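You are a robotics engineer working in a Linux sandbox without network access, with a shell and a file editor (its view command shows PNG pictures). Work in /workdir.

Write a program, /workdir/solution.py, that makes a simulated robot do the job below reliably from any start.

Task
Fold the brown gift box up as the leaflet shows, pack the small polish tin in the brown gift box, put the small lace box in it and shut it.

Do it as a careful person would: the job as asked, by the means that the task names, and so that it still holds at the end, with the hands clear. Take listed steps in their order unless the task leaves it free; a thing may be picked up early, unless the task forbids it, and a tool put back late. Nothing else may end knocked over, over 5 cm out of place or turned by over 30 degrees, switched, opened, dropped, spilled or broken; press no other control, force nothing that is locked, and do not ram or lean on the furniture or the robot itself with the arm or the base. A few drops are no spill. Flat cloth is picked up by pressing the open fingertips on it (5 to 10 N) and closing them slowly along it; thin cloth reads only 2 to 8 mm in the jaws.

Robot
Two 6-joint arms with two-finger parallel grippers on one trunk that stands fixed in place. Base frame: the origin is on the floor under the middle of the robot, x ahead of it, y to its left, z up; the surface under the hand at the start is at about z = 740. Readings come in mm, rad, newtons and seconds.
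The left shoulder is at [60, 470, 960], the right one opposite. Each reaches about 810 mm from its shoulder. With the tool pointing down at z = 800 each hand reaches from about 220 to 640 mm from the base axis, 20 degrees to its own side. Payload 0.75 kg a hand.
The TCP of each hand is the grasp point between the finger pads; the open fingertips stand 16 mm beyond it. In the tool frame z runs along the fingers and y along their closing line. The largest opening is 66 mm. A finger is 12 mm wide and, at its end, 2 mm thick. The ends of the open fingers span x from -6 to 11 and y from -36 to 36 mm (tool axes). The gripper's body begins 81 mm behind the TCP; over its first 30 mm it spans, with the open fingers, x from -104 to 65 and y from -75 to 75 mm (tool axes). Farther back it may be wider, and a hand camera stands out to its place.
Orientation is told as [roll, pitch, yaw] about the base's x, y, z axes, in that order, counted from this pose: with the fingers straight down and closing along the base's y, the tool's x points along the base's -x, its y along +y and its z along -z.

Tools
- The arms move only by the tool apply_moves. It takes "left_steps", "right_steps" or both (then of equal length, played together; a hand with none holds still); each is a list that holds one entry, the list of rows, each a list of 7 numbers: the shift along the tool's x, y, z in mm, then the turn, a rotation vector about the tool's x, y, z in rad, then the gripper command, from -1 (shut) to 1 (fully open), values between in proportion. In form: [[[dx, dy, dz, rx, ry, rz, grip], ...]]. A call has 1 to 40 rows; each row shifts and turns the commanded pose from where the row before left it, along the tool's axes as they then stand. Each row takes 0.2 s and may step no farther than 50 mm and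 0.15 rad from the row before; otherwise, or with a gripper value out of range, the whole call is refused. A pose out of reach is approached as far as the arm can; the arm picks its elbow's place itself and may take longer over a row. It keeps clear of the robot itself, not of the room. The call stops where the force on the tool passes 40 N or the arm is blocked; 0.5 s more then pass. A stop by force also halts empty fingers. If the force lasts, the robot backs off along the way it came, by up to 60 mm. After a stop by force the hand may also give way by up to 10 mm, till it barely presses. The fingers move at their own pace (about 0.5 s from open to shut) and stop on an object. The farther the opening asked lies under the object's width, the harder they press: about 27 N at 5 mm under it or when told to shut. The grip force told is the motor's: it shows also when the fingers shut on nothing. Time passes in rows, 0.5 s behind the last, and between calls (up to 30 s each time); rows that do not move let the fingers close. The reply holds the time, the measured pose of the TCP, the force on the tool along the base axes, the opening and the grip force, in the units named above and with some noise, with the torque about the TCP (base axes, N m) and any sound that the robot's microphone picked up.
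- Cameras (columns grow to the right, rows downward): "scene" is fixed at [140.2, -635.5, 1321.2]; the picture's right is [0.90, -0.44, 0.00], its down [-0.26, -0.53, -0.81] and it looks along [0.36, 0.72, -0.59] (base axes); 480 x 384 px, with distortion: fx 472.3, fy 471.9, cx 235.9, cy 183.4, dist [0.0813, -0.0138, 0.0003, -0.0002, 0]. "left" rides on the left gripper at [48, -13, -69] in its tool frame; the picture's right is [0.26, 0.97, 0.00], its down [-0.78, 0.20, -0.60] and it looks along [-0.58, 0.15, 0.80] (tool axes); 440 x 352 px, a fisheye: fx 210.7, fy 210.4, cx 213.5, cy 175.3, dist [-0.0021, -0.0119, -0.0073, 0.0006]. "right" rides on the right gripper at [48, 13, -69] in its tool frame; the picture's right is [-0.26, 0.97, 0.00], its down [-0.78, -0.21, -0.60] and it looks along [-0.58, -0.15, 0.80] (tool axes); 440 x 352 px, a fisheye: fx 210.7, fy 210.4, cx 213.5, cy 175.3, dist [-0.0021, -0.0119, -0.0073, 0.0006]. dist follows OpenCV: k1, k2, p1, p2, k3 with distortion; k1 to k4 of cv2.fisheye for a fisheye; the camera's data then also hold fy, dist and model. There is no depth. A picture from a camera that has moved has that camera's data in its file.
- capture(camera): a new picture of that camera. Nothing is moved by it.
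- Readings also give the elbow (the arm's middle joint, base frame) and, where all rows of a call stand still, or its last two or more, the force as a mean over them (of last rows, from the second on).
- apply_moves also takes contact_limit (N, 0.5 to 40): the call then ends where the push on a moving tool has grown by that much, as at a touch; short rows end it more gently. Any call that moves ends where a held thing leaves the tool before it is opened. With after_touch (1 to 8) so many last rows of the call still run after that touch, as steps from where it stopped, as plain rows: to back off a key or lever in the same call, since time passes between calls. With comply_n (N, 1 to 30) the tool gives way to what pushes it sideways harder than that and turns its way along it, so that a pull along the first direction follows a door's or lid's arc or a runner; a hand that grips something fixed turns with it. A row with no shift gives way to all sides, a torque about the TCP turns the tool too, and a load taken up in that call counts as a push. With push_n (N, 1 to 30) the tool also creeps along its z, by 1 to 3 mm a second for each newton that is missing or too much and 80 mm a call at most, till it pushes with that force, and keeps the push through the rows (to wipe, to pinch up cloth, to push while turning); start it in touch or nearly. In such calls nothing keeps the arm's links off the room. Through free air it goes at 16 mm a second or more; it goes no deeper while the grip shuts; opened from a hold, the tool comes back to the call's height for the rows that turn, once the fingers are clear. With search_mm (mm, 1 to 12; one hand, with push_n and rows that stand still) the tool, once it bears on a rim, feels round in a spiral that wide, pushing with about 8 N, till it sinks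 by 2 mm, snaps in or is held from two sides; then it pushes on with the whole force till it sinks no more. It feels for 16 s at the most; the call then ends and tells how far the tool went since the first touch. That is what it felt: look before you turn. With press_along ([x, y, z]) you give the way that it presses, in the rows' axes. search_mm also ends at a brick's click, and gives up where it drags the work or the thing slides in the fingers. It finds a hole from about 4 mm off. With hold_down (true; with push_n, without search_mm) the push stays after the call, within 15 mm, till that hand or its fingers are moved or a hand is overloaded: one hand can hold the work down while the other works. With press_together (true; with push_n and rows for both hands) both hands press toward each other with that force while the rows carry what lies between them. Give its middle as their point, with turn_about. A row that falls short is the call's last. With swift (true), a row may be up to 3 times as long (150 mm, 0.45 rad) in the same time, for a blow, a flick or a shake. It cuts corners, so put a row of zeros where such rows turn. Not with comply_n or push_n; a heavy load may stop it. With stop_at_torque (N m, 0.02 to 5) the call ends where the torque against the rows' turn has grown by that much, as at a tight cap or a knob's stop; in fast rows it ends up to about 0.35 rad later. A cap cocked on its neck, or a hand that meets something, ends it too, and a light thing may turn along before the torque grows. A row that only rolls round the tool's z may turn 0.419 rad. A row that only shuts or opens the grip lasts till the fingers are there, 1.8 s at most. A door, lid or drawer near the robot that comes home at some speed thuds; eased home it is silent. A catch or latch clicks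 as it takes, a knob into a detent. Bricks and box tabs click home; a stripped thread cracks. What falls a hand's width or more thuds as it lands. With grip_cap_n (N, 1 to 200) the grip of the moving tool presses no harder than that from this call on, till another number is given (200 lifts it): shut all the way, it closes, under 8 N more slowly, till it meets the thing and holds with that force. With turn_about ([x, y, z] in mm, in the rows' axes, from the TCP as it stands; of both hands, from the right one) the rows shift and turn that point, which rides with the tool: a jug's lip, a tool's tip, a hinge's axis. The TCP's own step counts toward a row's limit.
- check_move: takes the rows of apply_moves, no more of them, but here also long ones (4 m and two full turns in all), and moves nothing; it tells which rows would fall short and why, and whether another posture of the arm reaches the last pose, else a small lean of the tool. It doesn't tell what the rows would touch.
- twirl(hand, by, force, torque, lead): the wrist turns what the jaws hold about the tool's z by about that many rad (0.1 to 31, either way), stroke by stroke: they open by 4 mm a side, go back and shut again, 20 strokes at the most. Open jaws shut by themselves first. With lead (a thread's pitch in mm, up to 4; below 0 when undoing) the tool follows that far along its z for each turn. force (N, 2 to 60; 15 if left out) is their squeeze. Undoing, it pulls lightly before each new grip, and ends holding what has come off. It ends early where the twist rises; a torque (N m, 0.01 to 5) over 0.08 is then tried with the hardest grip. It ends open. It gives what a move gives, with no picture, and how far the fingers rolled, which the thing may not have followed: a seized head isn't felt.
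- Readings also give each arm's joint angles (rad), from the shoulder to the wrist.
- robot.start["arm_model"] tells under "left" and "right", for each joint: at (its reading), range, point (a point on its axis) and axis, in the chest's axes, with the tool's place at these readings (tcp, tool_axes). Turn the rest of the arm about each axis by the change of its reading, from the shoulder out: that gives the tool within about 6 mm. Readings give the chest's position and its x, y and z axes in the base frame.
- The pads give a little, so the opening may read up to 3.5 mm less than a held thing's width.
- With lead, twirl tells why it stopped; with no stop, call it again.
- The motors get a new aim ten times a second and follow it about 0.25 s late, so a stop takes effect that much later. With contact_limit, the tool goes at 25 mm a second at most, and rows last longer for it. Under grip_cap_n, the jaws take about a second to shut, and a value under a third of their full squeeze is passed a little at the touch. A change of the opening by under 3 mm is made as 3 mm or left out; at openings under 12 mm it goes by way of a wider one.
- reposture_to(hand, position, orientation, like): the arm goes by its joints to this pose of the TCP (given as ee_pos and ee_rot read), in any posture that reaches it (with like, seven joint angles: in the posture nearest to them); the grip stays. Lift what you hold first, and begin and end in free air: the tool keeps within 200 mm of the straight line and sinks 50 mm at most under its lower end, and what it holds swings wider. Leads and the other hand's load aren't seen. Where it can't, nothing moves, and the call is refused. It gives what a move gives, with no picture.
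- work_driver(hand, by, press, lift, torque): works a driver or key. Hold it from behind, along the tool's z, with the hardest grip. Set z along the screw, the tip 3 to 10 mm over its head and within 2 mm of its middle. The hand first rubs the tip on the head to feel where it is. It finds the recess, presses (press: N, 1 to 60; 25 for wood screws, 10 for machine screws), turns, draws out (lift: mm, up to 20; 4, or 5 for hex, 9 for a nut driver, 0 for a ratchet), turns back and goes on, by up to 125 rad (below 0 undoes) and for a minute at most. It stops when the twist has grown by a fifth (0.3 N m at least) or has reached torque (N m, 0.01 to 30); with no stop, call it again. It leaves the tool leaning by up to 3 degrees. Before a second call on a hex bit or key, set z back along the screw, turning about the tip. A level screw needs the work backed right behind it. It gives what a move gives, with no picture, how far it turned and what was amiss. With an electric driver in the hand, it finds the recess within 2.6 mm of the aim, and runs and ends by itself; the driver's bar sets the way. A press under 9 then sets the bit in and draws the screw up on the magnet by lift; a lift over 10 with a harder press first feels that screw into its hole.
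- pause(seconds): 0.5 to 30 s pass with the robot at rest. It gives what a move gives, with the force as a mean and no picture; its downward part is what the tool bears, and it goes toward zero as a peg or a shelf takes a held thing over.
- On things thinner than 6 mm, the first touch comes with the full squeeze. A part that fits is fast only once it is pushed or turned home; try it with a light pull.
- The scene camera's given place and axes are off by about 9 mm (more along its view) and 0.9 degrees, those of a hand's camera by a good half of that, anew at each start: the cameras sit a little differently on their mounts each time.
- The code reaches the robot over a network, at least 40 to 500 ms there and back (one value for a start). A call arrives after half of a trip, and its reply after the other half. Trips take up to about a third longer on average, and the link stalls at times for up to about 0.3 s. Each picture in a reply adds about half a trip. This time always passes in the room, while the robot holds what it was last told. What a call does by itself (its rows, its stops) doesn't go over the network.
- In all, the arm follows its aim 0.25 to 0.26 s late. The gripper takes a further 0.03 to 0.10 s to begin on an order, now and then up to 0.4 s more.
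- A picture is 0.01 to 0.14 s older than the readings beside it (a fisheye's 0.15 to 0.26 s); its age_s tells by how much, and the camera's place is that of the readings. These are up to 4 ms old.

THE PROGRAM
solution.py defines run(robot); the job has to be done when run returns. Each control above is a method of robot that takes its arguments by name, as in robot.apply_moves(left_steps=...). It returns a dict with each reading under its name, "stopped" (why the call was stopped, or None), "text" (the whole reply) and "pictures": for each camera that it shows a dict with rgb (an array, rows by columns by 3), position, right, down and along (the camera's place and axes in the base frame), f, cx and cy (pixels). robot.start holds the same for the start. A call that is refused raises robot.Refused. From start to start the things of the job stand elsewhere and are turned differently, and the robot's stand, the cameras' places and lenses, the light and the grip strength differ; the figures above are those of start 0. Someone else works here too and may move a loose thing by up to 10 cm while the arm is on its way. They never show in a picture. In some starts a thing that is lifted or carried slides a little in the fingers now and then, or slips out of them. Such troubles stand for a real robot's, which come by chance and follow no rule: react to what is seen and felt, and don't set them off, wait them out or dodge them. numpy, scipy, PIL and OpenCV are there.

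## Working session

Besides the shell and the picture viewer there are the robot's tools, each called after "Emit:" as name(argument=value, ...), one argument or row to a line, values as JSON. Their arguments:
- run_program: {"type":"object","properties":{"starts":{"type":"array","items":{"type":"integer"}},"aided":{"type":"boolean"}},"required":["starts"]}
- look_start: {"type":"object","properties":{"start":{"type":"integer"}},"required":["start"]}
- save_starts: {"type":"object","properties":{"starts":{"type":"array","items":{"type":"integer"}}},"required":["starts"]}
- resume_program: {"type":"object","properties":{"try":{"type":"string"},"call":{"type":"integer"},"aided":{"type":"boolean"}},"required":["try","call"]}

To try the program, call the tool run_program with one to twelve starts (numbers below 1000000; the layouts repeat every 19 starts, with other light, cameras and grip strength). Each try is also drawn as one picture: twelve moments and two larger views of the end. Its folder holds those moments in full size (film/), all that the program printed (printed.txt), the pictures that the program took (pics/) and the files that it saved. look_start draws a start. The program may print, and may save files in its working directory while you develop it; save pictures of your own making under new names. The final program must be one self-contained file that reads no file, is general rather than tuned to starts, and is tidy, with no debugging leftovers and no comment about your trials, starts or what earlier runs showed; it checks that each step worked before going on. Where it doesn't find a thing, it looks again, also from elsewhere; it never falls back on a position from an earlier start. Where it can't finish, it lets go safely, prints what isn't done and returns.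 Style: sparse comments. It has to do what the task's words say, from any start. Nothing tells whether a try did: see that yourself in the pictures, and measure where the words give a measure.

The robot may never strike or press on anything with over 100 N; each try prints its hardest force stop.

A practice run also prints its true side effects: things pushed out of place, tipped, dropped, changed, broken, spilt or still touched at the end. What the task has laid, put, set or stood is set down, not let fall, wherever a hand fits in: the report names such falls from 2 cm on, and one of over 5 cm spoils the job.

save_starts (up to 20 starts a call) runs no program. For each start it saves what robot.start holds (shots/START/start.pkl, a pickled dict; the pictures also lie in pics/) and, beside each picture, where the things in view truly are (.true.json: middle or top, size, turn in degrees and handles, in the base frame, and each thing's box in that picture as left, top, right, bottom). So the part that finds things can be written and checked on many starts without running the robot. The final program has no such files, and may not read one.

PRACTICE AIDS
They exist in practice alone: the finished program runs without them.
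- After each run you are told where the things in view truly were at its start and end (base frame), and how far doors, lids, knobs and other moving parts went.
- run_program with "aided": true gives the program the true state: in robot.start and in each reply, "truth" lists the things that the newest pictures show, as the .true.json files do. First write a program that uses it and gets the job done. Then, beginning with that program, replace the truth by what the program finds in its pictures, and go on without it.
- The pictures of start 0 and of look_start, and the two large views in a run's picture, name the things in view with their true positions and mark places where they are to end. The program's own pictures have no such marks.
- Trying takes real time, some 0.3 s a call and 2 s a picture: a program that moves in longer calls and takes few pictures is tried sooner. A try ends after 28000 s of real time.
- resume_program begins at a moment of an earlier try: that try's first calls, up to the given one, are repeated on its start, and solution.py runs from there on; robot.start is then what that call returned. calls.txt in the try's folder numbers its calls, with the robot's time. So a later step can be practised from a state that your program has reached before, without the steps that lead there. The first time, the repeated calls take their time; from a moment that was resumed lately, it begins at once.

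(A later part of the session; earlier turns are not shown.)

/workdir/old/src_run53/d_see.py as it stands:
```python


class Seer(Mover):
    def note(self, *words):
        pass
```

```bash
cd /workdir && cat src/e_fold.py
```

```text
PRESS = 12.
STANCES = grid(range(-180, 180, 20), (5, 15, 25, 35, 45), range(-180, 180, 45))


def family(name):
    """A panel with all that hang on it."""
    return [name] + [k for child in CREASES if PANELS[child][0] == name for k in family(child)]


def standoff(Rs, outward, normal, up):
    """How far a pad's tip stays from a face that the finger's last millimetres touch; outward is from its mate."""
    corners = np.array([(x, y, -u) for u in (0, up) for x in (-5 - .35 * u, 5 + .3 * u) for y in (.09 * u, 2 + .43 * u)])
    n = np.einsum('...ji,...j->...i', Rs, normal)
    n[..., 1] *= np.sign(np.einsum('...j,...j', Rs[..., 1], outward))
    return CARD / 2 - (n @ corners.T).min(-1)


class Folder(Seer):
    def crease_frame(self, name):
        """Axes along the crease, outward and up, and its middle on the table."""
        _, at, axes, _ = PANELS[name]
        return self.box.axes() @ axes, self.box.at(at)

    def rise(self, *hands):
        paths = {}
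        for hand in hands:
            p, R = self.arm[hand].goal()
            paths[hand] = [to(force=np.zeros(3)), to(p + 50 * UP), to(hover(p, R))]
        self.move(paths, 12)

    def plan_press(self, hand, spots, blocks, balls):
        """Where and how the shut fingers can press one of the spots."""
        Rs = aim(STANCES[:, 0], STANCES[:, 1], 0, STANCES[:, 2])
        liking = np.tile(STANCES[:, 1] / 60, len(spots)) + np.repeat(np.arange(len(spots)) * .05, len(Rs))
        low = 5 * abs(Rs[:, 2, 0]) + 2 * abs(Rs[:, 2, 1])
        p = (np.array(spots)[:, None] + low[:, None] * UP).reshape(-1, 3)
        Rs = np.tile(Rs, (len(spots), 1, 1))
        i, cost = self.choose(hand, np.stack([p, p + 50 * UP, hover(p, Rs)], 1), Rs, 0., liking, blocks, balls)
        return p[i], Rs[i], cost

    def press(self, hand, p, R, force=PRESS, slow=14, exact=False):
        self.travel(hand, hover(p, R), R, 0., self.box.blocks())
        self.move({hand: [to(p + 50 * UP), to(p + slow * UP)]}, 15, exact=exact)
        self.move({hand: [to(p), to(force=-force * UP)]}, 5, rest=1)

    def scoops(self, name, tilts, places):
        """Tool axes with one pad facing the crease, and that finger's tip from the tips' middle at full width."""
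        axes, _ = self.crease_frame(name)
        c = grid((0,), tilts, range(-48, 49, 8), (-90, 90), places)
        Rs = axes @ aim(c[:, 0] - 90, c[:, 1], c[:, 2], c[:, 3])
        finger = Rs[:, :, 1] * np.sign(Rs[:, :, 1] @ axes[:, 1])[:, None]
        return c, Rs, finger

    @staticmethod
    def under(length, angle, tilt):
        """Where the tip is, outward and up from the crease, with the panel on it at this angle."""
        t, ramp = rad(angle), rad(85 - tilt)
        slope = np.maximum(t, ramp)
        depth = np.interp(angle, (40, 100), (20, 11))
        out = length * np.cos(t) - depth * np.cos(slope) + CARD / 2 * np.sin(t)
        return out, np.maximum(2, length * np.sin(t) - depth * np.sin(slope) + CARD / 2 * (1 - np.cos(t)))

    def plan_crease(self, name, hand, top, raised, places, spots, length=None):
        """The folding hand's tool axes and path, and the holding hand's pose."""
        length = length or length_of(name)
        axes, origin = self.crease_frame(name)
        parent, at, local, _ = PANELS[name]
        flat = self.flat_under(name)
        c, Rs, finger = self.scoops(name, (30, 36, 42, 48), places)
        drop = 5 * abs(Rs[:, 2, 0])

        def middle(out, up, width=WIDE):
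            return origin + np.stack([c[:, 4], out + 0 * drop, up + drop], -1) @ axes.T - finger * width / 2

        edge = raised.on(name, at + np.c_[c[:, 4], c[:, 4] * 0 + length, c[:, 4] * 0] @ local.T)
        edge = (edge - origin) @ axes
        gap = -finger[:, 2] * WIDE
        entry = np.maximum(edge[:, 2] - np.minimum(gap * .6, 20), 2)
        inward = (edge[:, 2] - entry - 3) * np.tan(rad(c[:, 1] + 5))
        outside = middle(edge[:, 1] + 14, entry)
        way = [hover(outside, Rs), outside + 50 * UP, outside, middle(edge[:, 1] - inward, entry)]
        angles = np.linspace(25, top, int(top / 10))
        widths = np.interp(angles, (70, 130), (WIDE, 24))
        arc = np.stack([middle(*self.under(length, t, c[:, 1]), w) for t, w in zip(angles, widths)], 1)
        liking = ((c[:, 1] - 44) / 9) ** 2 + abs(c[:, 2]) / 60 + np.maximum(0, 22 - edge[:, 2]) / 6
        liking += np.where(gap < 19, 9, 0)
        blocks = flat.blocks(family(name)) + raised.blocks(family(name) + ['base', parent])
        ways = np.concatenate([np.stack(way, 1), arc[:, ::-3]], 1)
        i, cost = self.choose(hand, ways, Rs, np.r_[[WIDE] * 4, widths[::-3]], liking, blocks)
        swept = self.arm[hand].balls(arc[i, ::-2], Rs[i], widths[::-2])
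        blocks = flat.blocks([parent]) + [b for t in (60, 100, 140, top) if t <= top
                                          for b in flat.but({name: t}).blocks(set(PANELS) - set(family(name)))]
        hold = self.plan_press(OTHER[hand], self.box.at([(*s, CARD) for s in spots]), blocks, swept)
        return dict(R=Rs[i], way=[w[i] for w in way], arc=list(zip(arc[i], widths, angles)), hold=hold[:2], cost=cost + hold[2],
                    choice=c[i])

    def flat_under(self, name):
        """The box as it stands while the panel's parent is pressed to the table."""
        if PANELS[name][0] == 'lid':
            return self.box.but({'rock': max(self.box['lid'] - 6, 0), 'lid': max(self.box['lid'] - 6, 0)})
        return self.box.but({'rock': 0})

    def crease(self, name, hand, top, dwell, places, spots, length=None):
        """Gets a finger under the panel and folds it over while the other hand holds its parent down."""
        other, rest = OTHER[hand], self.box
        rocking = PANELS[name][0] == 'base' and self.box[name] < 18
        raised = self.flat_under('lid flap') if rocking else self.box
        plan = self.plan_crease(name, hand, top, raised, places, spots, length)
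        if rocking:
            balls = self.arm[hand].balls(np.array(plan['way']), plan['R'], WIDE)
            lid = self.box.at([(x, y, CARD) for y in (165, 145, 190) for x in (0, 35, -35, 65, -65)])
            p, R, _ = self.plan_press(other, lid, raised.blocks(['lid']), balls)
            self.press(other, p, R, 4, 40)
            self.box = raised
            self.look(hand)
            rest = self.box.but({'rock': 0, 'lid': rest['lid']})
            plan = self.plan_crease(name, hand, top, self.box, places, spots, length)
        self.note(name, plan['choice'], round(plan['cost'], 1), self.box.axes().T @ (plan['hold'][0] - self.box.at([0, 0, 0])))
        way, R = plan['way'], plan['R']
        self.travel(hand, way[0], R, WIDE, self.box.blocks())
        self.move({hand: [to(way[1]), to(way[2])]}, 12, exact=True)
        self.move({hand: to(way[3])}, 6)
        if rocking:
            self.rise(other)
        self.box = rest
        self.press(other, *plan['hold'], slow=35)
        self.box = self.flat_under(name)
        axes, _ = self.crease_frame(name)
        ahead = [(p, w, rad(t)) for p, w, t in plan['arc'] if t > self.box[name] - 10]
        for k in range(0, len(ahead), 3):
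            self.move({hand: [to(p, None, w, np.interp(t, (2, 2.6), (2, 5)) * axes @ [0, -np.sin(t), np.cos(t)])
                              for p, w, t in ahead[k:k + 3]]}, 7)
        self.note('top')
        if dwell:
            self.pause(dwell)
        stays = max(.55 * top - 4, self.box[name])
        back = [to(p, None, w, np.zeros(3)) for p, w, t in plan['arc'] if t > stays - 30][::-1]
        self.move({hand: back + [to(back[-1][0] + 6 * axes[:, 1])]}, 9)
        self.rise(hand)
        self.rise(other)
        self.box = rest.but({name: stays})
        self.home(hand, other)
        self.look()

    def raise_lid(self):
        """Lifts the lid by friction on its edge till its crease keeps an angle."""
        axes, origin = self.crease_frame('lid')
        c, Rs, finger = self.scoops('lid', (12, 18), (0, 25, -25, 45, -45))
        drop = 5 * abs(Rs[:, 2, 0])
        reach = length_of('lid') + length_of('lid flap')

        def middle(radius, t):
            at = np.stack([c[:, 4], radius * np.cos(t) + 0 * drop, radius * np.sin(t) + drop], -1)
            return origin + at @ axes.T - finger * WIDE / 2

        angles = rad([0, 5, 10, 20, 30, 40, 48, 55])
        outside = middle(reach + 9, 0)
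        ways = np.stack([hover(outside, Rs), outside + 15 * UP, outside] + [middle(reach - .5, t) for t in angles]
                        + [middle(reach + 30, angles[-1])], 1)
        liking = abs(c[:, 0]) / 20 + abs(c[:, 2]) / 15 + abs(c[:, 4]) / 100
        i, _ = self.choose('right', ways, Rs, WIDE, liking, [])
        blocks = self.box.but({'lid': 60}).blocks(['back wall', 'base'])
        spots = self.box.at([(x, 88, CARD) for x in (0, 30, -30, 60)])
        p, R, _ = self.plan_press('left', spots, blocks, self.arm['right'].balls(ways[i, 2:], Rs[i], WIDE))
        self.note('lid', c[i])
        self.press('left', p, R, 10)
        self.travel('right', ways[i, 0], Rs[i], WIDE, self.box.blocks())
        self.move({'right': to(ways[i, 1])}, exact=True)
        self.move({'right': to(ways[i, 2])}, 5)
        self.move({'right': to(ways[i, 3], force=-5 * axes[:, 1] - UP)}, 3, rest=1)
        self.move({'right': [to(p, force=-5 * axes @ [0, np.cos(t), np.sin(t)]) for p, t in zip(ways[i, 4:], angles[1:])]}, 7)
        self.note('top')
        self.move({'right': [to(force=np.zeros(3)), to(ways[i, -1])]}, 10)
        self.rise('left')
        self.box = self.box.but({'lid': 20})
        self.home('right', 'left')
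        self.look()

    def handles(self):
        """Where the blank can be gripped: panel, tool axes, liking, the way in and the lift."""
        found = []
        if self.box['lid flap'] < 40:
            c, Rs, _ = self.scoops('lid flap', (36, 44, 52), (0, 25, -25, 45, -45))
            out = self.box.axes()[:, 1]
            p = self.box.on('lid flap', np.c_[c[:, 4], c[:, 4] * 0 + 260, c[:, 4] * 0])
            liking = 1 + abs(c[:, 1] - 46) / 15 + abs(c[:, 2]) / 40 + abs(c[:, 4]) / 100
            found.append(('lid', Rs, liking, [p + 70 * UP + 14 * out, p + 25 * UP + 14 * out, p], 25 * UP - 12 * out))
        for name in ('left side', 'right side', 'front wall'):
            if self.box[name] > 65 and (name != 'front wall' or self.box['inner wall'] > 80):
                axes, origin = self.crease_frame(name)
                c, Rs, _ = self.scoops(name, (0, 10, -10), (0, 22, -22))
                off = -3.3 if name == 'front wall' else 28 / np.tan(rad(self.box[name]))
                p = origin + np.c_[c[:, 4], c[:, 4] * 0 + off, c[:, 4] * 0 + 28] @ axes.T
                liking = abs(c[:, 1]) / 10 + abs(c[:, 2]) / 40 + abs(c[:, 4]) / 60
                found.append((name, Rs, liking, [p + 70 * UP, p + 32 * UP, p], 3 * UP))
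        return found

    def plan_shift(self, hand, goal):
        start, plans = self.box.at([0, 0, 0]), []
        for name, Rs, liking, way, lift in self.handles():
            stages = [(0, p) for p in way] + [(t, way[-1] + lift) for t in (0, .33, .67, 1)] + [(1, p) for p in way[::-1]]
            spins = [turn(2, t * wrap(rad(goal['yaw'] - self.box['yaw']))) for t, _ in stages]
            ways = np.stack([(p - start) @ S.T + start + t * (goal.at([0, 0, 0]) - start) for (t, p), S in zip(stages, spins)], 1)
            Rs = np.stack([S @ Rs for S in spins], 1)
            own = self.box.blocks(family(name) + ['base'] if name == 'lid' else [name, 'wall top', 'inner wall'])
            liking = liking + np.where(clearance(self.arm[hand].balls(way[-1], Rs[:, 0], 36.), own) > 0, 0, 99)
            try:
                i, cost = self.choose(hand, ways, Rs, 36., liking, [])
            except Trouble:
                continue
            plans.append(dict(way=[to(*w) for w in zip(ways[i], Rs[i], (40, 40, 40, 0, 0, 0, 0, 0, 36, 36))], cost=cost, choice=name))
        if not plans:
            raise Blocked('nowhere to grip the box')
        return min(plans, key=lambda plan: plan['cost'])

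    def shift(self, x, y, yaw):
        """Takes a raised panel by its faces and slides the blank to a new place."""
        goal = self.box.but({'x': x, 'y': y, 'yaw': yaw})
        hand, plan = self.cheapest(lambda h: self.plan_shift(h, goal))
        self.note('shift', hand, plan['choice'], round(plan['cost'], 1))
        way = plan['way']
        self.travel(hand, *way[0][:3], self.box.blocks())
        self.move({hand: way[1:3]}, 10)
        self.move({hand: [to(width=0), way[3]]}, 5, rest=3)
        self.move({hand: way[4:8] + [to(width=36)]}, 6, rest=1)
        self.move({hand: way[8:]}, 8)
        self.box = goal
        self.home(hand, OTHER[hand])
        self.look()

    def plan_ear(self, hand, name):
        """The jaws take the ear by its faces and twist it about its crease."""
        side, at = PANELS[name][:2]
        sx, sy = np.sign(at[:2])
        c = grid((0, -10, 10, -18, 18), (0, 180))
        grips = aim(90 * sy, -c[:, 0], 0, c[:, 1])
        angles = np.linspace(self.box[name], 155, 14)
        axes = self.box.axes() @ turn(1, rad(2 * sx)) @ turn(2, rad(angles) * sx * sy)
        way = self.box.at([sx * 86.6, sy * 63, 0]) + axes @ [0, sy * 35, 31]
        way, Rs = np.tile(np.r_[way[:1] + [90 * UP, 35 * UP], way], (len(c), 1, 1)), axes[np.r_[0, 0, :14]] @ grips[:, None]
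        widths = np.r_[30, 30, 30, 0 * angles[1:]]
        smooth = abs(np.diff(self.arm[hand].solve(way, Rs)[0], axis=1)).max((1, 2)) < 1
        i, cost = self.choose(hand, way, Rs, widths, abs(c[:, 0]) / 20 + 99 * ~smooth, self.box.blocks(family(side)))
        swept = self.arm[hand].balls(way[i, ::2], Rs[i, ::2], widths[::2])
        spots = [(sx * x, -sy * y, CARD) for y in (45, 20, 92) for x in (30, 0, -35)]
        blocks = self.box.blocks(['base', 'back wall', 'front wall']) + self.box.but({name: 100}).blocks(set(PANELS) - {name})
        hold = self.plan_press(OTHER[hand], self.box.at(spots), blocks, swept)
        return dict(way=[to(*w) for w in zip(way[i], Rs[i], widths)], angles=angles, hold=hold[:2], cost=cost + hold[2],
                    choice=c[i])

    def cheapest(self, planner, *options):
        """The hand whose plan costs less, and that plan."""
        plans = []
        for hand, *choice in itertools.product(HANDS, *options):
            try:
                plans.append((hand, planner(hand, *choice)))
            except Blocked as why:
                self.why(hand, why)
        if not plans:
            raise Blocked('neither hand gets there')
        return min(plans, key=lambda item: item[1]['cost'])

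    def fold_ear(self, name, dwell=12):
        hand, plan = self.cheapest(self.plan_ear, [name])
        self.note(name, hand, plan['choice'], round(plan['cost'], 1))
        way = plan['way']
        self.press(OTHER[hand], *plan['hold'], force=8)
        self.travel(hand, *way[0][:3], self.box.blocks())
        self.move({hand: way[1:3]}, 10)
        self.grip(hand, 0)
        self.move({hand: way[3:]}, 10)
        self.note('top')
        self.pause(dwell)
        back = [w for w, t in zip(way[2:], plan['angles']) if t > 84][::-1]
        self.move({hand: back + [to(width=24)]}, 10, rest=2)
        self.box = self.box.but({name: 90})
        self.rise(hand)
        self.rise(OTHER[hand])
        self.home(hand, OTHER[hand])
        self.look()

    def plan_roll(self, hand, place):
        """The inner finger carries the inner wall over and down, till both pinch the double wall."""
        axes = self.box.axes()
        inward = axes[:, 1]
        c = grid((24, 16), range(-48, 49, 8), (-90, 90), (place,))
        bent = self.box['wall top'] + self.box['inner wall']
        stages = [(t, bent) for t in np.arange(self.box['front wall'] - 14, 82, 12)]
        stages += [(np.interp(t, (80, 130), (85, 90)), t) for t in np.linspace(min(bent, 70), 161, 10)]
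        ways, Rs, widths = [], [], []
        for wall, over in stages:
            R, t = self.box.but({'front wall': wall, 'wall top': over * .6, 'inner wall': over * .4}).frames()['inner wall']
            tool = axes @ aim(90, (c[:, 0] + 4) * np.interp(over, (100, 160), (1, 0)) - 4, c[:, 1], c[:, 2])
            finger = tool[:, :, 1] * np.sign(tool[:, :, 1] @ inward)[:, None]
            tip = R @ [0, -121.3 - np.interp(over, (110, 160), (36, 38)), 0] + t + c[:, 3:] * axes[:, 0]
            tip -= R[:, 2] * standoff(tool, finger, -R[:, 2], 10)[:, None]
            width = ((tip - self.box.at([0, -68, 0])) @ inward + np.interp(over, (60, 100, 150), (25, 7, 2))) / (finger @ inward)
            widths.append(np.clip(width, 9, WIDE) if over > 60 else np.clip(width, 30, WIDE))
            ways.append(tip - finger * widths[-1][:, None] / 2)
            Rs.append(tool)
        ways = np.stack([ways[0] + 50 * UP - 30 * inward, ways[0] - 20 * inward] + ways, 1)
        Rs, widths = np.stack(Rs[:1] * 2 + Rs, 1), np.stack(widths[:1] * 2 + widths, 1)
        liking = (24 - c[:, 0]) / 8 + (c[:, 1] / 40) ** 2 + (c[:, 3] == 0)
        blocks = self.box.blocks(family('front wall') + ['left front ear', 'right front ear'])
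        i, cost = self.choose(hand, ways, Rs, widths, liking, blocks)
        swept = self.arm[hand].balls(ways[i, ::2], Rs[i, ::2], widths[i, ::2])
        spots = [(x, y, CARD) for y in (10, 25, 40) for x in (0, 25, -25)]
        hold = self.plan_press(OTHER[hand], self.box.at(spots), self.box.blocks(['base']), swept)
        seat = self.plan_seat(OTHER[hand], swept[-1])
        return dict(way=[to(*w) for w in zip(ways[i], Rs[i], widths[i])], hold=hold[:2], cost=cost + hold[2] + seat[2], choice=c[i])

    def plan_seat(self, hand, balls):
        """A press on the wall's top, with the fingertips lying across it."""
        box = self.box.but({'front wall': 90, 'wall top': 70, 'inner wall': 110})
        c = grid((0, 180, 30, 150), (10, 20, 30, 38), (0, 10, -10), (90, -90, 60, -60, 120, -120), (50, -50, 62, -62, 72, -72))
        Rs = box.axes() @ aim(*c[:, :4].T)
        p = box.at(np.c_[c[:, 4], 0 * c[:, 4] - 61, 53 + 5 * abs(Rs[:, 2, 0])])
        liking = c[:, 1] / 40 + abs(c[:, 2]) / 15 + abs(Rs[:, :, 0] @ box.axes()[:, 0]) * 1.5 + (c[:, 0] % 180 > 0)
        blocks = box.blocks(family('front wall') + ['left front ear', 'right front ear'])
        i, cost = self.choose(hand, np.stack([p, p + 50 * UP, hover(p, Rs)], 1), Rs, 0., liking, blocks, balls)
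        return p[i], Rs[i], cost

    def roll(self):
        """Rolls the inner wall over the ears and presses its tabs into the floor."""
        hand, plan = self.cheapest(self.plan_roll, (40, -40, 0))
        other, arm, way = OTHER[hand], self.arm[hand], plan['way']
        self.note('roll', hand, plan['choice'], round(plan['cost'], 1))
        self.press(other, *plan['hold'], force=15)
        self.travel(hand, *way[0][:3], self.box.blocks())
        self.move({hand: way[1]}, 12, exact=True)
        self.move({hand: way[2:-9]}, 6)
        self.move({hand: way[-9:-6]}, 5)
        self.move({hand: [w for w in way[-6:] for _ in range(2)]}, 3)
        self.grip(hand, 0, 5)
        tabnote(self, 'pinched', hand); self.mark('jam')
        p, R = arm.goal()
        for rocked in (4, 8, 12, 16):
            if arm.opening > 11:
                self.move({hand: to(p, from_vec(self.box.axes()[:, 0] * rad(rocked)) @ R)}, 2, rest=1)
                tabnote(self, rocked, hand)
        self.move({hand: to(p, from_vec(self.box.axes()[:, 0] * rad(4)) @ R)}, 3)
        tabnote(self, 'level', hand); self.mark('pinch')
        if arm.opening > 12:
            raise Trouble('the inner wall sticks')
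        self.rise(other)
        p, R = arm.tip()
        inward = R[:, 1] * np.sign(R[:, 1] @ self.box.axes()[:, 1])
        centre = p + inward * 63.3 - self.box.axes()[:, 0] * (self.box.axes()[:, 0] @ (p - self.box.at([0, 0, 0])))
        self.box = self.box.but({'x': centre[0], 'y': centre[1], 'yaw': deg(np.arctan2(-inward[0], inward[1])) % 360,
                                 'front wall': 90, 'wall top': 90, 'inner wall': 90})
        self.note('from pinch', self.box['x'], self.box['y'], self.box['yaw'])
        p, R, _ = self.plan_seat(other, self.balls_of(hand))
        self.press(other, p, R, 12, exact=True)
        self.grip(hand, 0, 5, grip_cap_n=3)
        self.move({other: to(force=-23 * UP)}, 5, rest=3)
        self.grip(hand, 30, 4, grip_cap_n=200)
        tabnote(self, 'seated', hand)
        self.rise(other)
        self.home(other)
        self.rise(hand)
        self.home(hand)
        self.look()

    def plan_back(self, hand):
        """The shut fingers wedge under the lid and on to the back wall, which they push upright."""
        c = grid((0, 15, -15), (0, 6), range(-32, 33, 8), (0, 90, -90))
        end = self.box.on('lid', [0, LID_CREASE + length_of('lid'), 0])
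        end = self.box.axes().T @ (end - self.box.at([0, 0, 0]))
        low = max(end[2] - 27, 6)
        stages = [(end[1] + 25, low + 60, 45, 0), (end[1] + 14, low, 45, 0), (end[1] - 14, low, 45, 0), (end[1] - 22, max(low, 42), 56, 0),
                  (150, 50, 58, 0), (120, 46, 58, 1), (98, 40, 56, 2), (82, 34, 54, 3), (75, 32, 52, 3.5), (68, 32, 50, 4)]
        Rs = np.stack([self.box.axes() @ aim(-90 + c[:, 0], tilt - c[:, 1], c[:, 2], c[:, 3]) for _, _, tilt, _ in stages], 1)
        way = self.box.at([(0, y, z) for y, z, *_ in stages])
        liking = abs(c[:, 0]) / 20 + c[:, 1] / 6 + abs(c[:, 2]) / 40
        i, cost = self.choose(hand, np.tile(way, (len(c), 1, 1)), Rs, 0., liking, [])
        blocks = self.box.blocks(family('back wall') + ['base']) + self.box.but({'back wall': 70, 'lid': 20}).blocks(['base'])
        spots = self.box.at([(x, y, CARD) for y in (-15, 0) for x in (0, 25, -25)])
        hold = self.plan_press(OTHER[hand], spots, blocks, self.arm[hand].balls(way[-2:], Rs[i, -2:], 0.))
        way = [to(p, R, None, -push * self.box.axes()[:, 1]) for p, R, (*_, push) in zip(way, Rs[i], stages)]
        return dict(way=way, hold=hold[:2], cost=cost + hold[2], choice=c[i])

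    def raise_back(self, dwell=15):
        hand, plan = self.cheapest(self.plan_back)
        self.note('back', hand, plan['choice'], round(plan['cost'], 1))
        way = plan['way']
        self.press(OTHER[hand], *plan['hold'], force=18)
        self.travel(hand, *way[0][:2], 0., self.box.blocks())
        self.move({hand: way[1]}, 12, exact=True)
        for w in way[2:]:
            self.move({hand: w}, 6)
        self.pause(dwell)
        self.move({hand: [way[-3], way[-4][:3] + (np.zeros(3),), way[-6]]}, 6)
        self.box = self.box.but({'back wall': 49, 'lid': 22})
        self.rise(OTHER[hand])
        self.home(OTHER[hand], hand)
        self.look()

    def closing(self, slope, flap=None):
        """The box while its lid, at this angle from the table, is being shut."""
        wall = np.interp(slope, (self.box['back wall'] + self.box['lid'], 130), (self.box['back wall'], 90))
        return self.box.but({'rock': 0, 'back wall': wall, 'lid': slope - wall, 'lid flap': flap or self.box['lid flap']})

    def plan_shut(self, hand):
        """One hand lies astride the lid's crease; the other is a stop, and then tucks the flap in."""
        axes = self.box.axes()
        begin = self.box['back wall'] + self.box['lid'] - 10
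        slopes = np.r_[np.linspace(begin, 151, 8), 157, 163, 170, 182]
        c = grid((0,), range(-24, 25, 8), (90, -90))
        ways, Rs, widths = [], [], []
        for slope in slopes:
            box = self.closing(slope)
            upper = box.on('lid', [0, LID_CREASE + 57, -CARD / 2 - 1.5])
            lower = self.closing(max(slope, 153)).on('back wall', [0, 102, -CARD / 2 - 2])
            across = axes.T @ (self.closing(max(slope, 153)).on('lid', [0, LID_CREASE + 57, -CARD / 2 - 1.5]) - lower)
            tool = axes @ aim(-90, np.interp(slope, (80, 153), (22, 0)) + deg(np.arctan2(across[2], -across[1])), c[:, 1], c[:, 2])
            finger = tool[:, :, 1] * np.sign(tool[:, 2:, 1])
            widths.append(norm(across))
            ways.append(upper - finger * widths[-1] / 2 - tool[:, :, 2] * 5 * abs(np.sin(rad(c[:, 1:2]))))
            Rs.append(tool)
        ways = np.stack([ways[0] + 40 * UP + 50 * axes[:, 1]] + ways, 1)
        Rs, widths = np.stack(Rs[:1] + Rs, 1), widths[:1] + widths
        i, cost = self.choose(hand, ways, Rs, widths, abs(c[:, 1]) / 12, self.box.blocks(family('back wall') + ['base']))
        swept = self.arm[hand].balls(ways[i, -5:], Rs[i, -5:], widths[-5:])

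        tucks = [(147, t, 31) for t in np.linspace(self.box['lid flap'] - 25, 118, 5)] + [(154, 118, 29), (161, 116, 22), (168, 105, 13)]
        tuck = [self.closing(slope, flap).on('lid flap', [0, 237.3 + lever, -CARD / 2 - 3.5]) for slope, flap, lever in tucks]
        stop = self.box.at([(0, -110, 100), (0, -86, 24), (0, -74, 24), (0, -100, 40), (0, -115, 130)])
        way = np.r_[stop, tuck, self.box.at([(0, -85, 85)])]
        s = grid((90,), (36, 44, 52), range(-16, 17, 8), (0, 180))
        tools = axes @ aim(*s.T)
        blocks = [b for slope in slopes[4:] for b in self.closing(slope).blocks(set(PANELS) - {'lid'})]
        liking = abs(s[:, 2]) / 10 + abs(s[:, 1] - 48) / 15
        k, more = self.choose(OTHER[hand], np.tile(way, (len(s), 1, 1)), tools, 30., liking, [], swept)
        return dict(way=[to(*w) for w in zip(ways[i], Rs[i], widths)], front=[to(p, tools[k], 30.) for p in way], cost=cost + more,
                    choice=(c[i], s[k]))

    def shut(self):
        hand, plan = self.cheapest(self.plan_shut)
        self.note('shut', hand, plan['choice'], round(plan['cost'], 1))
        other, way, front = OTHER[hand], plan['way'], plan['front']
        self.travel(other, *front[0][:3], self.box.blocks())
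        self.move({other: front[1:3]}, 8)
        self.travel(hand, *way[0][:3], self.box.blocks())
        self.move({hand: way[1]}, 10, exact=True)
        self.move({hand: way[2:6]}, 6)
        self.move({hand: way[6:9]}, 6, rest=1)
        self.mark('half')
        self.move({other: front[3:6]}, 10, exact=True)
        ahead = self.box.axes()[:, 1]
        for w, push in zip(front[6:10], (.5, 2, 3.5, 4)):
            self.move({other: w[:3] + (push * ahead,), hand: to(force=-.7 * push * ahead)}, 4, rest=1)
        self.snap('scene')
        for a, b in zip(way[9:12], front[10:13]):
            self.move({hand: a, other: b}, 4, rest=1)
        self.move({other: front[13][:3] + (np.zeros(3),), hand: to(force=np.zeros(3))}, 6)
        self.move({hand: way[12]}, 4, rest=1)
        self.move({hand: to(force=-4 * UP)}, 4, rest=2)
        self.mark('pressed')
        self.box = self.closing(180, 88)
        self.rise(hand)
        self.pause(30)
        self.note('30 s on')
        self.home(hand, other)
        self.pause(30)
        self.look()
```

```bash
cd /workdir && for f in dev.py dry.py dry_mock.py vt.py solution.py util.py show.py; do echo "### $f"; cat $f; done; ls; ls runs | tail -20
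```

```text
### dev.py
"""harness: truth-based looks, logging, checkpoints"""
import sys,glob,pickle,os,time,traceback
SRC=''.join(open(f).read() for f in sorted(glob.glob('/workdir/src/*.py')))
open('/tmp/all.py','w').write(SRC); exec(compile(SRC,'/tmp/all.py','exec'))
np.set_printoptions(precision=1,suppress=True,linewidth=200)
DRY=bool(os.environ.get('DRY'))
def from_truth(t,box):
    t={x['name'][15:] or 'base':x for x in t if x['name'].startswith('brown gift box') and 'inside' not in x['name']}
    box=box.but({k:x['now'] for k,x in t.items() if 'now' in x})
    if 'base' in t: box=box.but({'x':t['base']['centre'][0],'y':t['base']['centre'][1],'yaw':t['base']['yaw']%360})
    keys=['x','y','yaw','z','rock','roll']+[k for k in CREASES if k not in t]; v0=np.array([box[k] for k in keys],float)
    def res(v):
        F=box.but(dict(zip(keys,v))).frames(); r=[(v-v0)[3:]*.003]
        for k,x in t.items():
            if k=='base': r.append(F[k][1]-x['centre'])
            else:
                R,o=F[PANELS[k][0]]; a=R@PANELS[k][2][:,0]; d=x['pivot']-(R@PANELS[k][1]+o); r.append(d if 'ear' in k else d-a*(a@d))
        return np.concatenate(r)
    s=least_squares(res,v0,loss='soft_l1',max_nfev=15); x=s.x.copy(); x[3:]=(x[3:]+150)%360-150; return box.but(dict(zip(keys,x)))
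def short(k): return ''.join(w[0] for w in k.split()) if ' ' in k else k
def show(box,old=None): return ' '.join(f'{short(k)}={v:.1f}' if k in('x','y','yaw') else f'{short(k)}={v:.0f}' for k,v in box.v.items() if abs(v-(old[k] if old else 0))>(1 if old else 1.4))
class Spy:
    def __init__(s,robot,n): s.r=robot; s.n=n; s.start=robot.start; s.last=robot.start; s.Refused=getattr(robot,'Refused',Exception); s.sounds=[]
    def __getattr__(s,k):
        def f(**kw):
            r=getattr(s.r,k)(**kw); s.n+=1; s.last=r
            s.sounds+=[l for l in r['text'].split('\n') if any(w in l for w in('sound','click','thud','heard','out of reach'))]
            return r
        return f
Top=[c for c in list(globals().values()) if isinstance(c,type) and issubclass(c,Mover)][-1]
class Dev(Top):
    truthful=True
    def note(s,*a):
        o=[]
        for h,arm in s.arm.items():
            e=arm.tip()[0]-arm.goal()[0]
            if norm(e)>2: o.append(h[0].upper()+'e'+str(s.box.axes().T@e))
            if norm(e)>12: o.append('dq'+str(((arm.q-arm.wanted)*1000).round().astype(int))+str(arm.sense).replace(' ',''))
        t=s.robot.last.get('truth')
        now=from_truth(t,s.box) if t and any('gift' in x['name'] for x in t) else None
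        txt='' if now is None else show(now,getattr(s,'shown',None) if a[0]==' ' else None)
        if now is not None: s.shown=now
        print(s.robot.n,*a,*o,'|',txt,*s.robot.sounds,file=LOG,flush=True); s.robot.sounds=[]
    verbose=False; snaps={}
    def why(s,h,e):
        if os.environ.get('WHY'): print('   why',h,e,[f.name for f in traceback.extract_tb(e.__traceback__)][2:],file=LOG)
    def send(s,rows,**k):
        r=Top.send(s,rows,**k)
        if s.verbose and not DRY:
            f=[x.name for x in traceback.extract_stack()[-4:-1]]
            s.note(' ',[x for x in f if x not in('move',)][-1],*[h[0].upper()+str((s.box.axes().T@(s.arm[h].tip()[0]-s.box.at([0,0,0]))).round().astype(int))+'w%.0f'%s.arm[h].opening for h in rows])
        for c in s.snaps.pop(s.robot.n,()): s.snap(c); s.robot.n-=1
        if DRY:
            for h in rows:
                c=clearance(s.balls_of(h),s.fixtures,s.balls_of(OTHER[h]))
                if c<0: print(s.robot.n,'TIGHT',h,round(float(c)),round(float(clearance(s.balls_of(h),s.fixtures))))
        return r
    def n(s,h,*w): s.note(*w,s.arm[h].opening,s.robot.last.get(h+'_grip_force'))
    def snap(s,c):
        if DRY: return
        r=s.robot.capture(camera=c); SHOTS.append(dict(cam=c,pic=r['pictures'][c],q={h:a.q.copy() for h,a in s.arm.items()},w={h:a.opening for h,a in s.arm.items()},truth=r.get('truth'),prior=s.box.v if hasattr(s,'box') else None,n=s.robot.n,errors=dict(getattr(s,'errors',{}))))
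        pickle.dump(SHOTS,open('shots.pkl','wb')); return r
    def view(s,c,picture=None):
        if picture is None:
            if DRY: picture=s.robot.start['pictures'][c]
            else: picture=s.snap(c)['pictures'][c]
        return Top.view(s,c,picture)
    def look(s,*hands,**k):
        if not s.truthful: return Top.look(s,*hands,**k)
        if DRY: return
        T=[]
        for h in hands or HANDS: T+=s.snap(h)['truth']
        s.box=from_truth(T,s.box); print(s.robot.n,f'look#{len(SHOTS)-1}',show(s.box),file=LOG,flush=True)
    def mark(s,name):
        d={k:v for k,v in s.__dict__.items() if k!='robot'}
        MARKS[name]=pickle.dumps((d,s.robot.n)); pickle.dump(MARKS,open('marks.pkl','wb')); print(f'== {name} call {s.robot.n}',file=LOG,flush=True)
SHOTS=[];MARKS={};LOG=None
def rundir(n): return glob.glob(f'/workdir/runs/{n:03d}_*')[0]
def log(*a): print(*a,file=LOG,flush=True)
def job(robot,run=None,mark=None):
    global LOG; LOG=sys.stdout if DRY else open('log.txt','w')
    if run is None:
        j=Dev(Spy(robot,0))
        if not DRY: pickle.dump(robot.start,open('start.pkl','wb'))
    else:
        d,n=pickle.loads(pickle.load(open(rundir(run)+'/marks.pkl','rb'))[mark]); j=Dev.__new__(Dev); j.__dict__.update(d); j.robot=Spy(robot,n)
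    if DRY: robot.job=j
    return j
def guarded(f):
    def run(robot):
        try: f(robot)
        except Exception: traceback.print_exc(limit=-4,file=LOG); LOG.flush()
    return run
def known0(j):
    j.arm['left'].offset=rad([.7,0,.4,-2,-1.3,3]); j.arm['right'].offset=rad([-.1,.3,-.4,.1,0,-.2]); j.box=Box(395,29,175)
    j.fixtures+=[block((-97,-210,0),(97,210,60),turn(2,rad(-7)),(719,-6,740)),block((-60,-210,0),(97,210,150),turn(2,rad(-7)),(719,-6,740)),block((-10,-210,0),(97,210,265),turn(2,rad(-7)),(719,-6,740)),block((289,256,740),(343,310,759)),block((500,245,740),(578,325,758))]
    for h in HANDS: j.anchor(h)
    j.home(*HANDS)
def tabnote(j,w,h='left'):
    t=j.robot.last.get('truth')
    if not t: return
    b=from_truth(t,j.box); R,t0=b.frames()['base']; tab=R.T@(b.on('inner wall',[0,-170.5,0])-t0)
    print(j.robot.n,w,j.arm[h].opening,j.robot.last.get(h+'_grip_force'),'tab y %.2f z %.2f'%(tab[1],tab[2]+1.4),*['%.1f'%b[k] for k in('front wall','wall top','inner wall','left side','right side','left front ear','right front ear','rock')],*j.robot.sounds,file=LOG,flush=True); j.robot.sounds=[]
### dry.py
"""kinematic dry run of solution.py: python3 dry.py [start]"""
import sys,os,runpy,time
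os.environ['DRY']='1'
from util import load
import dev; from dev import *
from dry_mock import Mock
os.makedirs('/tmp/dry',exist_ok=True); os.chdir('/tmp/dry'); t=time.time()
runpy.run_path('/workdir/solution.py')['run'](Mock(int(sys.argv[1]) if len(sys.argv)>1 else 0)); print('dry ok',round(time.time()-t,1),'s')
### dry_mock.py
from util import load
from dev import *
class Mock:
    def __init__(s,n): s.start=load(n); s.job=None
    def reply(s,**k):
        r=dict(s.start); r['text']=''; r['stopped']=None
        for h,a in s.job.arm.items():
            p,R=a.pose(a.wanted); r[h+'_ee_pos']=p-R@TIP; r[h+'_ee_rot']=Rotation.from_matrix(R@DOWN).as_euler('xyz'); r[h+'_opening']=max(a.width,2)
        return r
    apply_moves=pause=reposture_to=reply
    def capture(s,**k): return dict(text='',stopped=None,pictures={})
### vt.py
"""vision test helpers on recorded shots of start 0"""
import os; os.environ['DRY']='1'
from dev import *
from util import load,save,sheet,shots
st=load(0); OFF={'left':rad([.7,0,.4,-2,-1.3,3]),'right':rad([-.1,.3,-.4,.1,0,-.2])}; CAM={'left':[-7.8,3.7,2.7],'right':[-4.6,2.1,.7]}
ARM={h:Arm(st,h) for h in HANDS}; MOUNT={}
for h in HANDS:
    v=View(st['pictures'][h]); p,R=ARM[h].pose(ARM[h].q); MOUNT[h]=R.T@v.R,R.T@(v.p-p)
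def view0(s):
    h=s['cam']; v=View(s['pic']); Rm,pm=MOUNT[h]; R=v.R@Rm.T; q=ARM[h].solve(v.p-R@pm,R)[0]; p,R=ARM[h].pose(q+OFF[h])
    v.R,v.p=R@Rm,p+R@(pm+CAM[h]); return v
def pairs(run):
    S=[s for s in shots(run) if s['cam']!='scene']; out=[]
    for a,b in zip(S,S[1:]):
        if b['n']==a['n']+1 and a['cam']!=b['cam']:
            prior=Box(0,0,0).but(a['prior']); out.append(([a,b],prior,from_truth(a['truth']+b['truth'],prior)))
    return out
def draw(v,box,k=2,col=(0,255,0),im=None):
    im=cv2.resize(np.asarray(v.picture['rgb']),None,fx=k,fy=k,interpolation=cv2.INTER_CUBIC) if im is None else im
    for u in (v.project(outline(box,v)[0] if isinstance(box,Box) else box)+.5+.5j)*k-.5-.5j: cv2.circle(im,(int(round(u.real)),int(round(u.imag))),1 if k>1 else 0,col,-1)
    return im
def diff(a,b,t=3): return 'xy %.1f %.1f yaw %.1f '%(a['x']-b['x'],a['y']-b['y'],a['yaw']-b['yaw'])+' '.join(f'{short(k)}:{a[k]:.0f}/{b[k]:.0f}' for k in list(a.v)[3:] if abs(a[k]-b[k])>t)
def offline(d,mark):
    d='/workdir/runs/'+d; st,n=pickle.loads(pickle.load(open(d+'/marks.pkl','rb'))[mark]); j=Dev.__new__(Dev); j.__dict__.update(st)
    return j,pickle.load(open(d+'/shots.pkl','rb'))

J0=offline('054_start0','cal1')[0]
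def view0(s): return J0.view(s['cam'],s['pic'])
### solution.py
import sys; sys.path.insert(0,'/workdir')
from dev import *
@guarded
def run(robot):
    j=job(robot); t=time.time(); j.survey()
    for seed in (1,2):
        if DRY: j.adjust=lambda v:v
        v=j.calibrate(seed); log(len(v),'views',show(j.box),'%.0fs'%(time.time()-t))
        for h in HANDS: log(h,deg(j.errors[h][:6]).round(2).tolist(),j.errors[h][6:9],deg(j.errors[h][9:]).round(2).tolist())
        j.note('cal'); j.mark('cal%d'%seed)
    for c in ('left','right','scene'): j.snap(c)
### util.py
import numpy as np, cv2, pickle, json
from PIL import Image
def load(s): return pickle.load(open(f'/workdir/shots/{s}/start.pkl','rb'))
def truth(s):
    out={}
    for c in ('scene','left','right'):
        for t in json.load(open(f'/workdir/shots/{s}/pics/000_{c}.true.json'))['things']:
            out.setdefault(t['name'],t)
    return out
def save(name,img,k=1):
    if k!=1: img=cv2.resize(img,None,fx=k,fy=k,interpolation=cv2.INTER_CUBIC)
    Image.fromarray(img).save(f'/workdir/v/{name}.png')
def sheet(name,ims,cols=3,k=1):
    h=max(i.shape[0] for i in ims); w=max(i.shape[1] for i in ims)
    rows=(len(ims)+cols-1)//cols
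    S=np.zeros((rows*h,cols*w,3),np.uint8)
    for n,i in enumerate(ims):
        S[n//cols*h:n//cols*h+i.shape[0],n%cols*w:n%cols*w+i.shape[1]]=i
    save(name,S,k)
def shots(run):
    import glob
    d=sorted(glob.glob(f'/workdir/runs/{run:03d}_*'))[0]
    return pickle.load(open(d+'/shots.pkl','rb'))
### show.py
import sys,glob
from util import *
d=sorted(glob.glob('/workdir/runs/*'))[-1] if len(sys.argv)<2 or sys.argv[1]=='-' else glob.glob(f'/workdir/runs/{int(sys.argv[1]):03d}_*')[0]
print(d); print(open(d+'/log.txt').read()[-6000:])
try:
    S=pickle.load(open(d+'/shots.pkl','rb')); idx=[int(a) for a in sys.argv[2:]] or range(len(S))[-3:]
    ims=[S[i]['pic']['rgb'].copy() for i in idx]
    for i,im in zip(idx,ims): cv2.putText(im,str(i),(3,18),0,.6,(0,255,0),2)
    sheet('a',ims,min(len(ims),3) if len(ims)!=4 else 2)
except Exception as e: print(e)
__pycache__
cam.py
dev.py
dry.py
dry_mock.py
fit4.pkl
flat.py
kin.py
old
pics
runs
scan.py
shots
show.py
solution.py
src
start0
t.py
t2.py
util.py
v
vt.py
038_start0
039_start0
040_start0
041_start0
042_start0
043_start0
044_start0
045_start0
046_start0
047_start0
048_start0
049_start0
050_start0
051_start0
052_start0
053_start0
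054_start0
054_start13
054_start2
054_start8
```

```bash
cd /workdir && sed -n 288,304p src/d_see.py
```

```text
            inner, outer = np.split(sample(white, view.project(points @ S.T + places[:, None])), 2, 1)
            contrast = np.clip(inner[..., 0] - outer[..., 0], -.1, .25) + np.minimum(inner[..., 0] - .7, 0)
            scores[i] += (contrast * inner[..., 1] * outer[..., 1]).mean(1)
        i, k = np.unravel_index((scores * np.exp(-norm(places - near, axis=1) / 900)).argmax(), scores.shape)
        near, S, yaws = places[k], turn(2, rad(yaws[i])), yaws[i] + np.arange(-6, 7)
    if scores.max() < .05:
        return []
    return [block((-212, -98, 0), (212, 98, 12), S, near), block((-212, 0, 0), (212, 98, 180), S, near),
            block((-212, 0, 0), (212, 40, 300), S @ turn(0, -rad(27)), near - 98 * S[:, 1])]


def find_rims(views, box, leaflet):
    """The table's near edge and its end, each as outward normal and offset."""
    places = box.at([0, 0, 0]) + grid(*[np.arange(-480, 481, 4)] * 2, [0]).reshape(241, 241, 3)
    slope, count = 0, 1
    for view in views:
        u = view.project(places)
```

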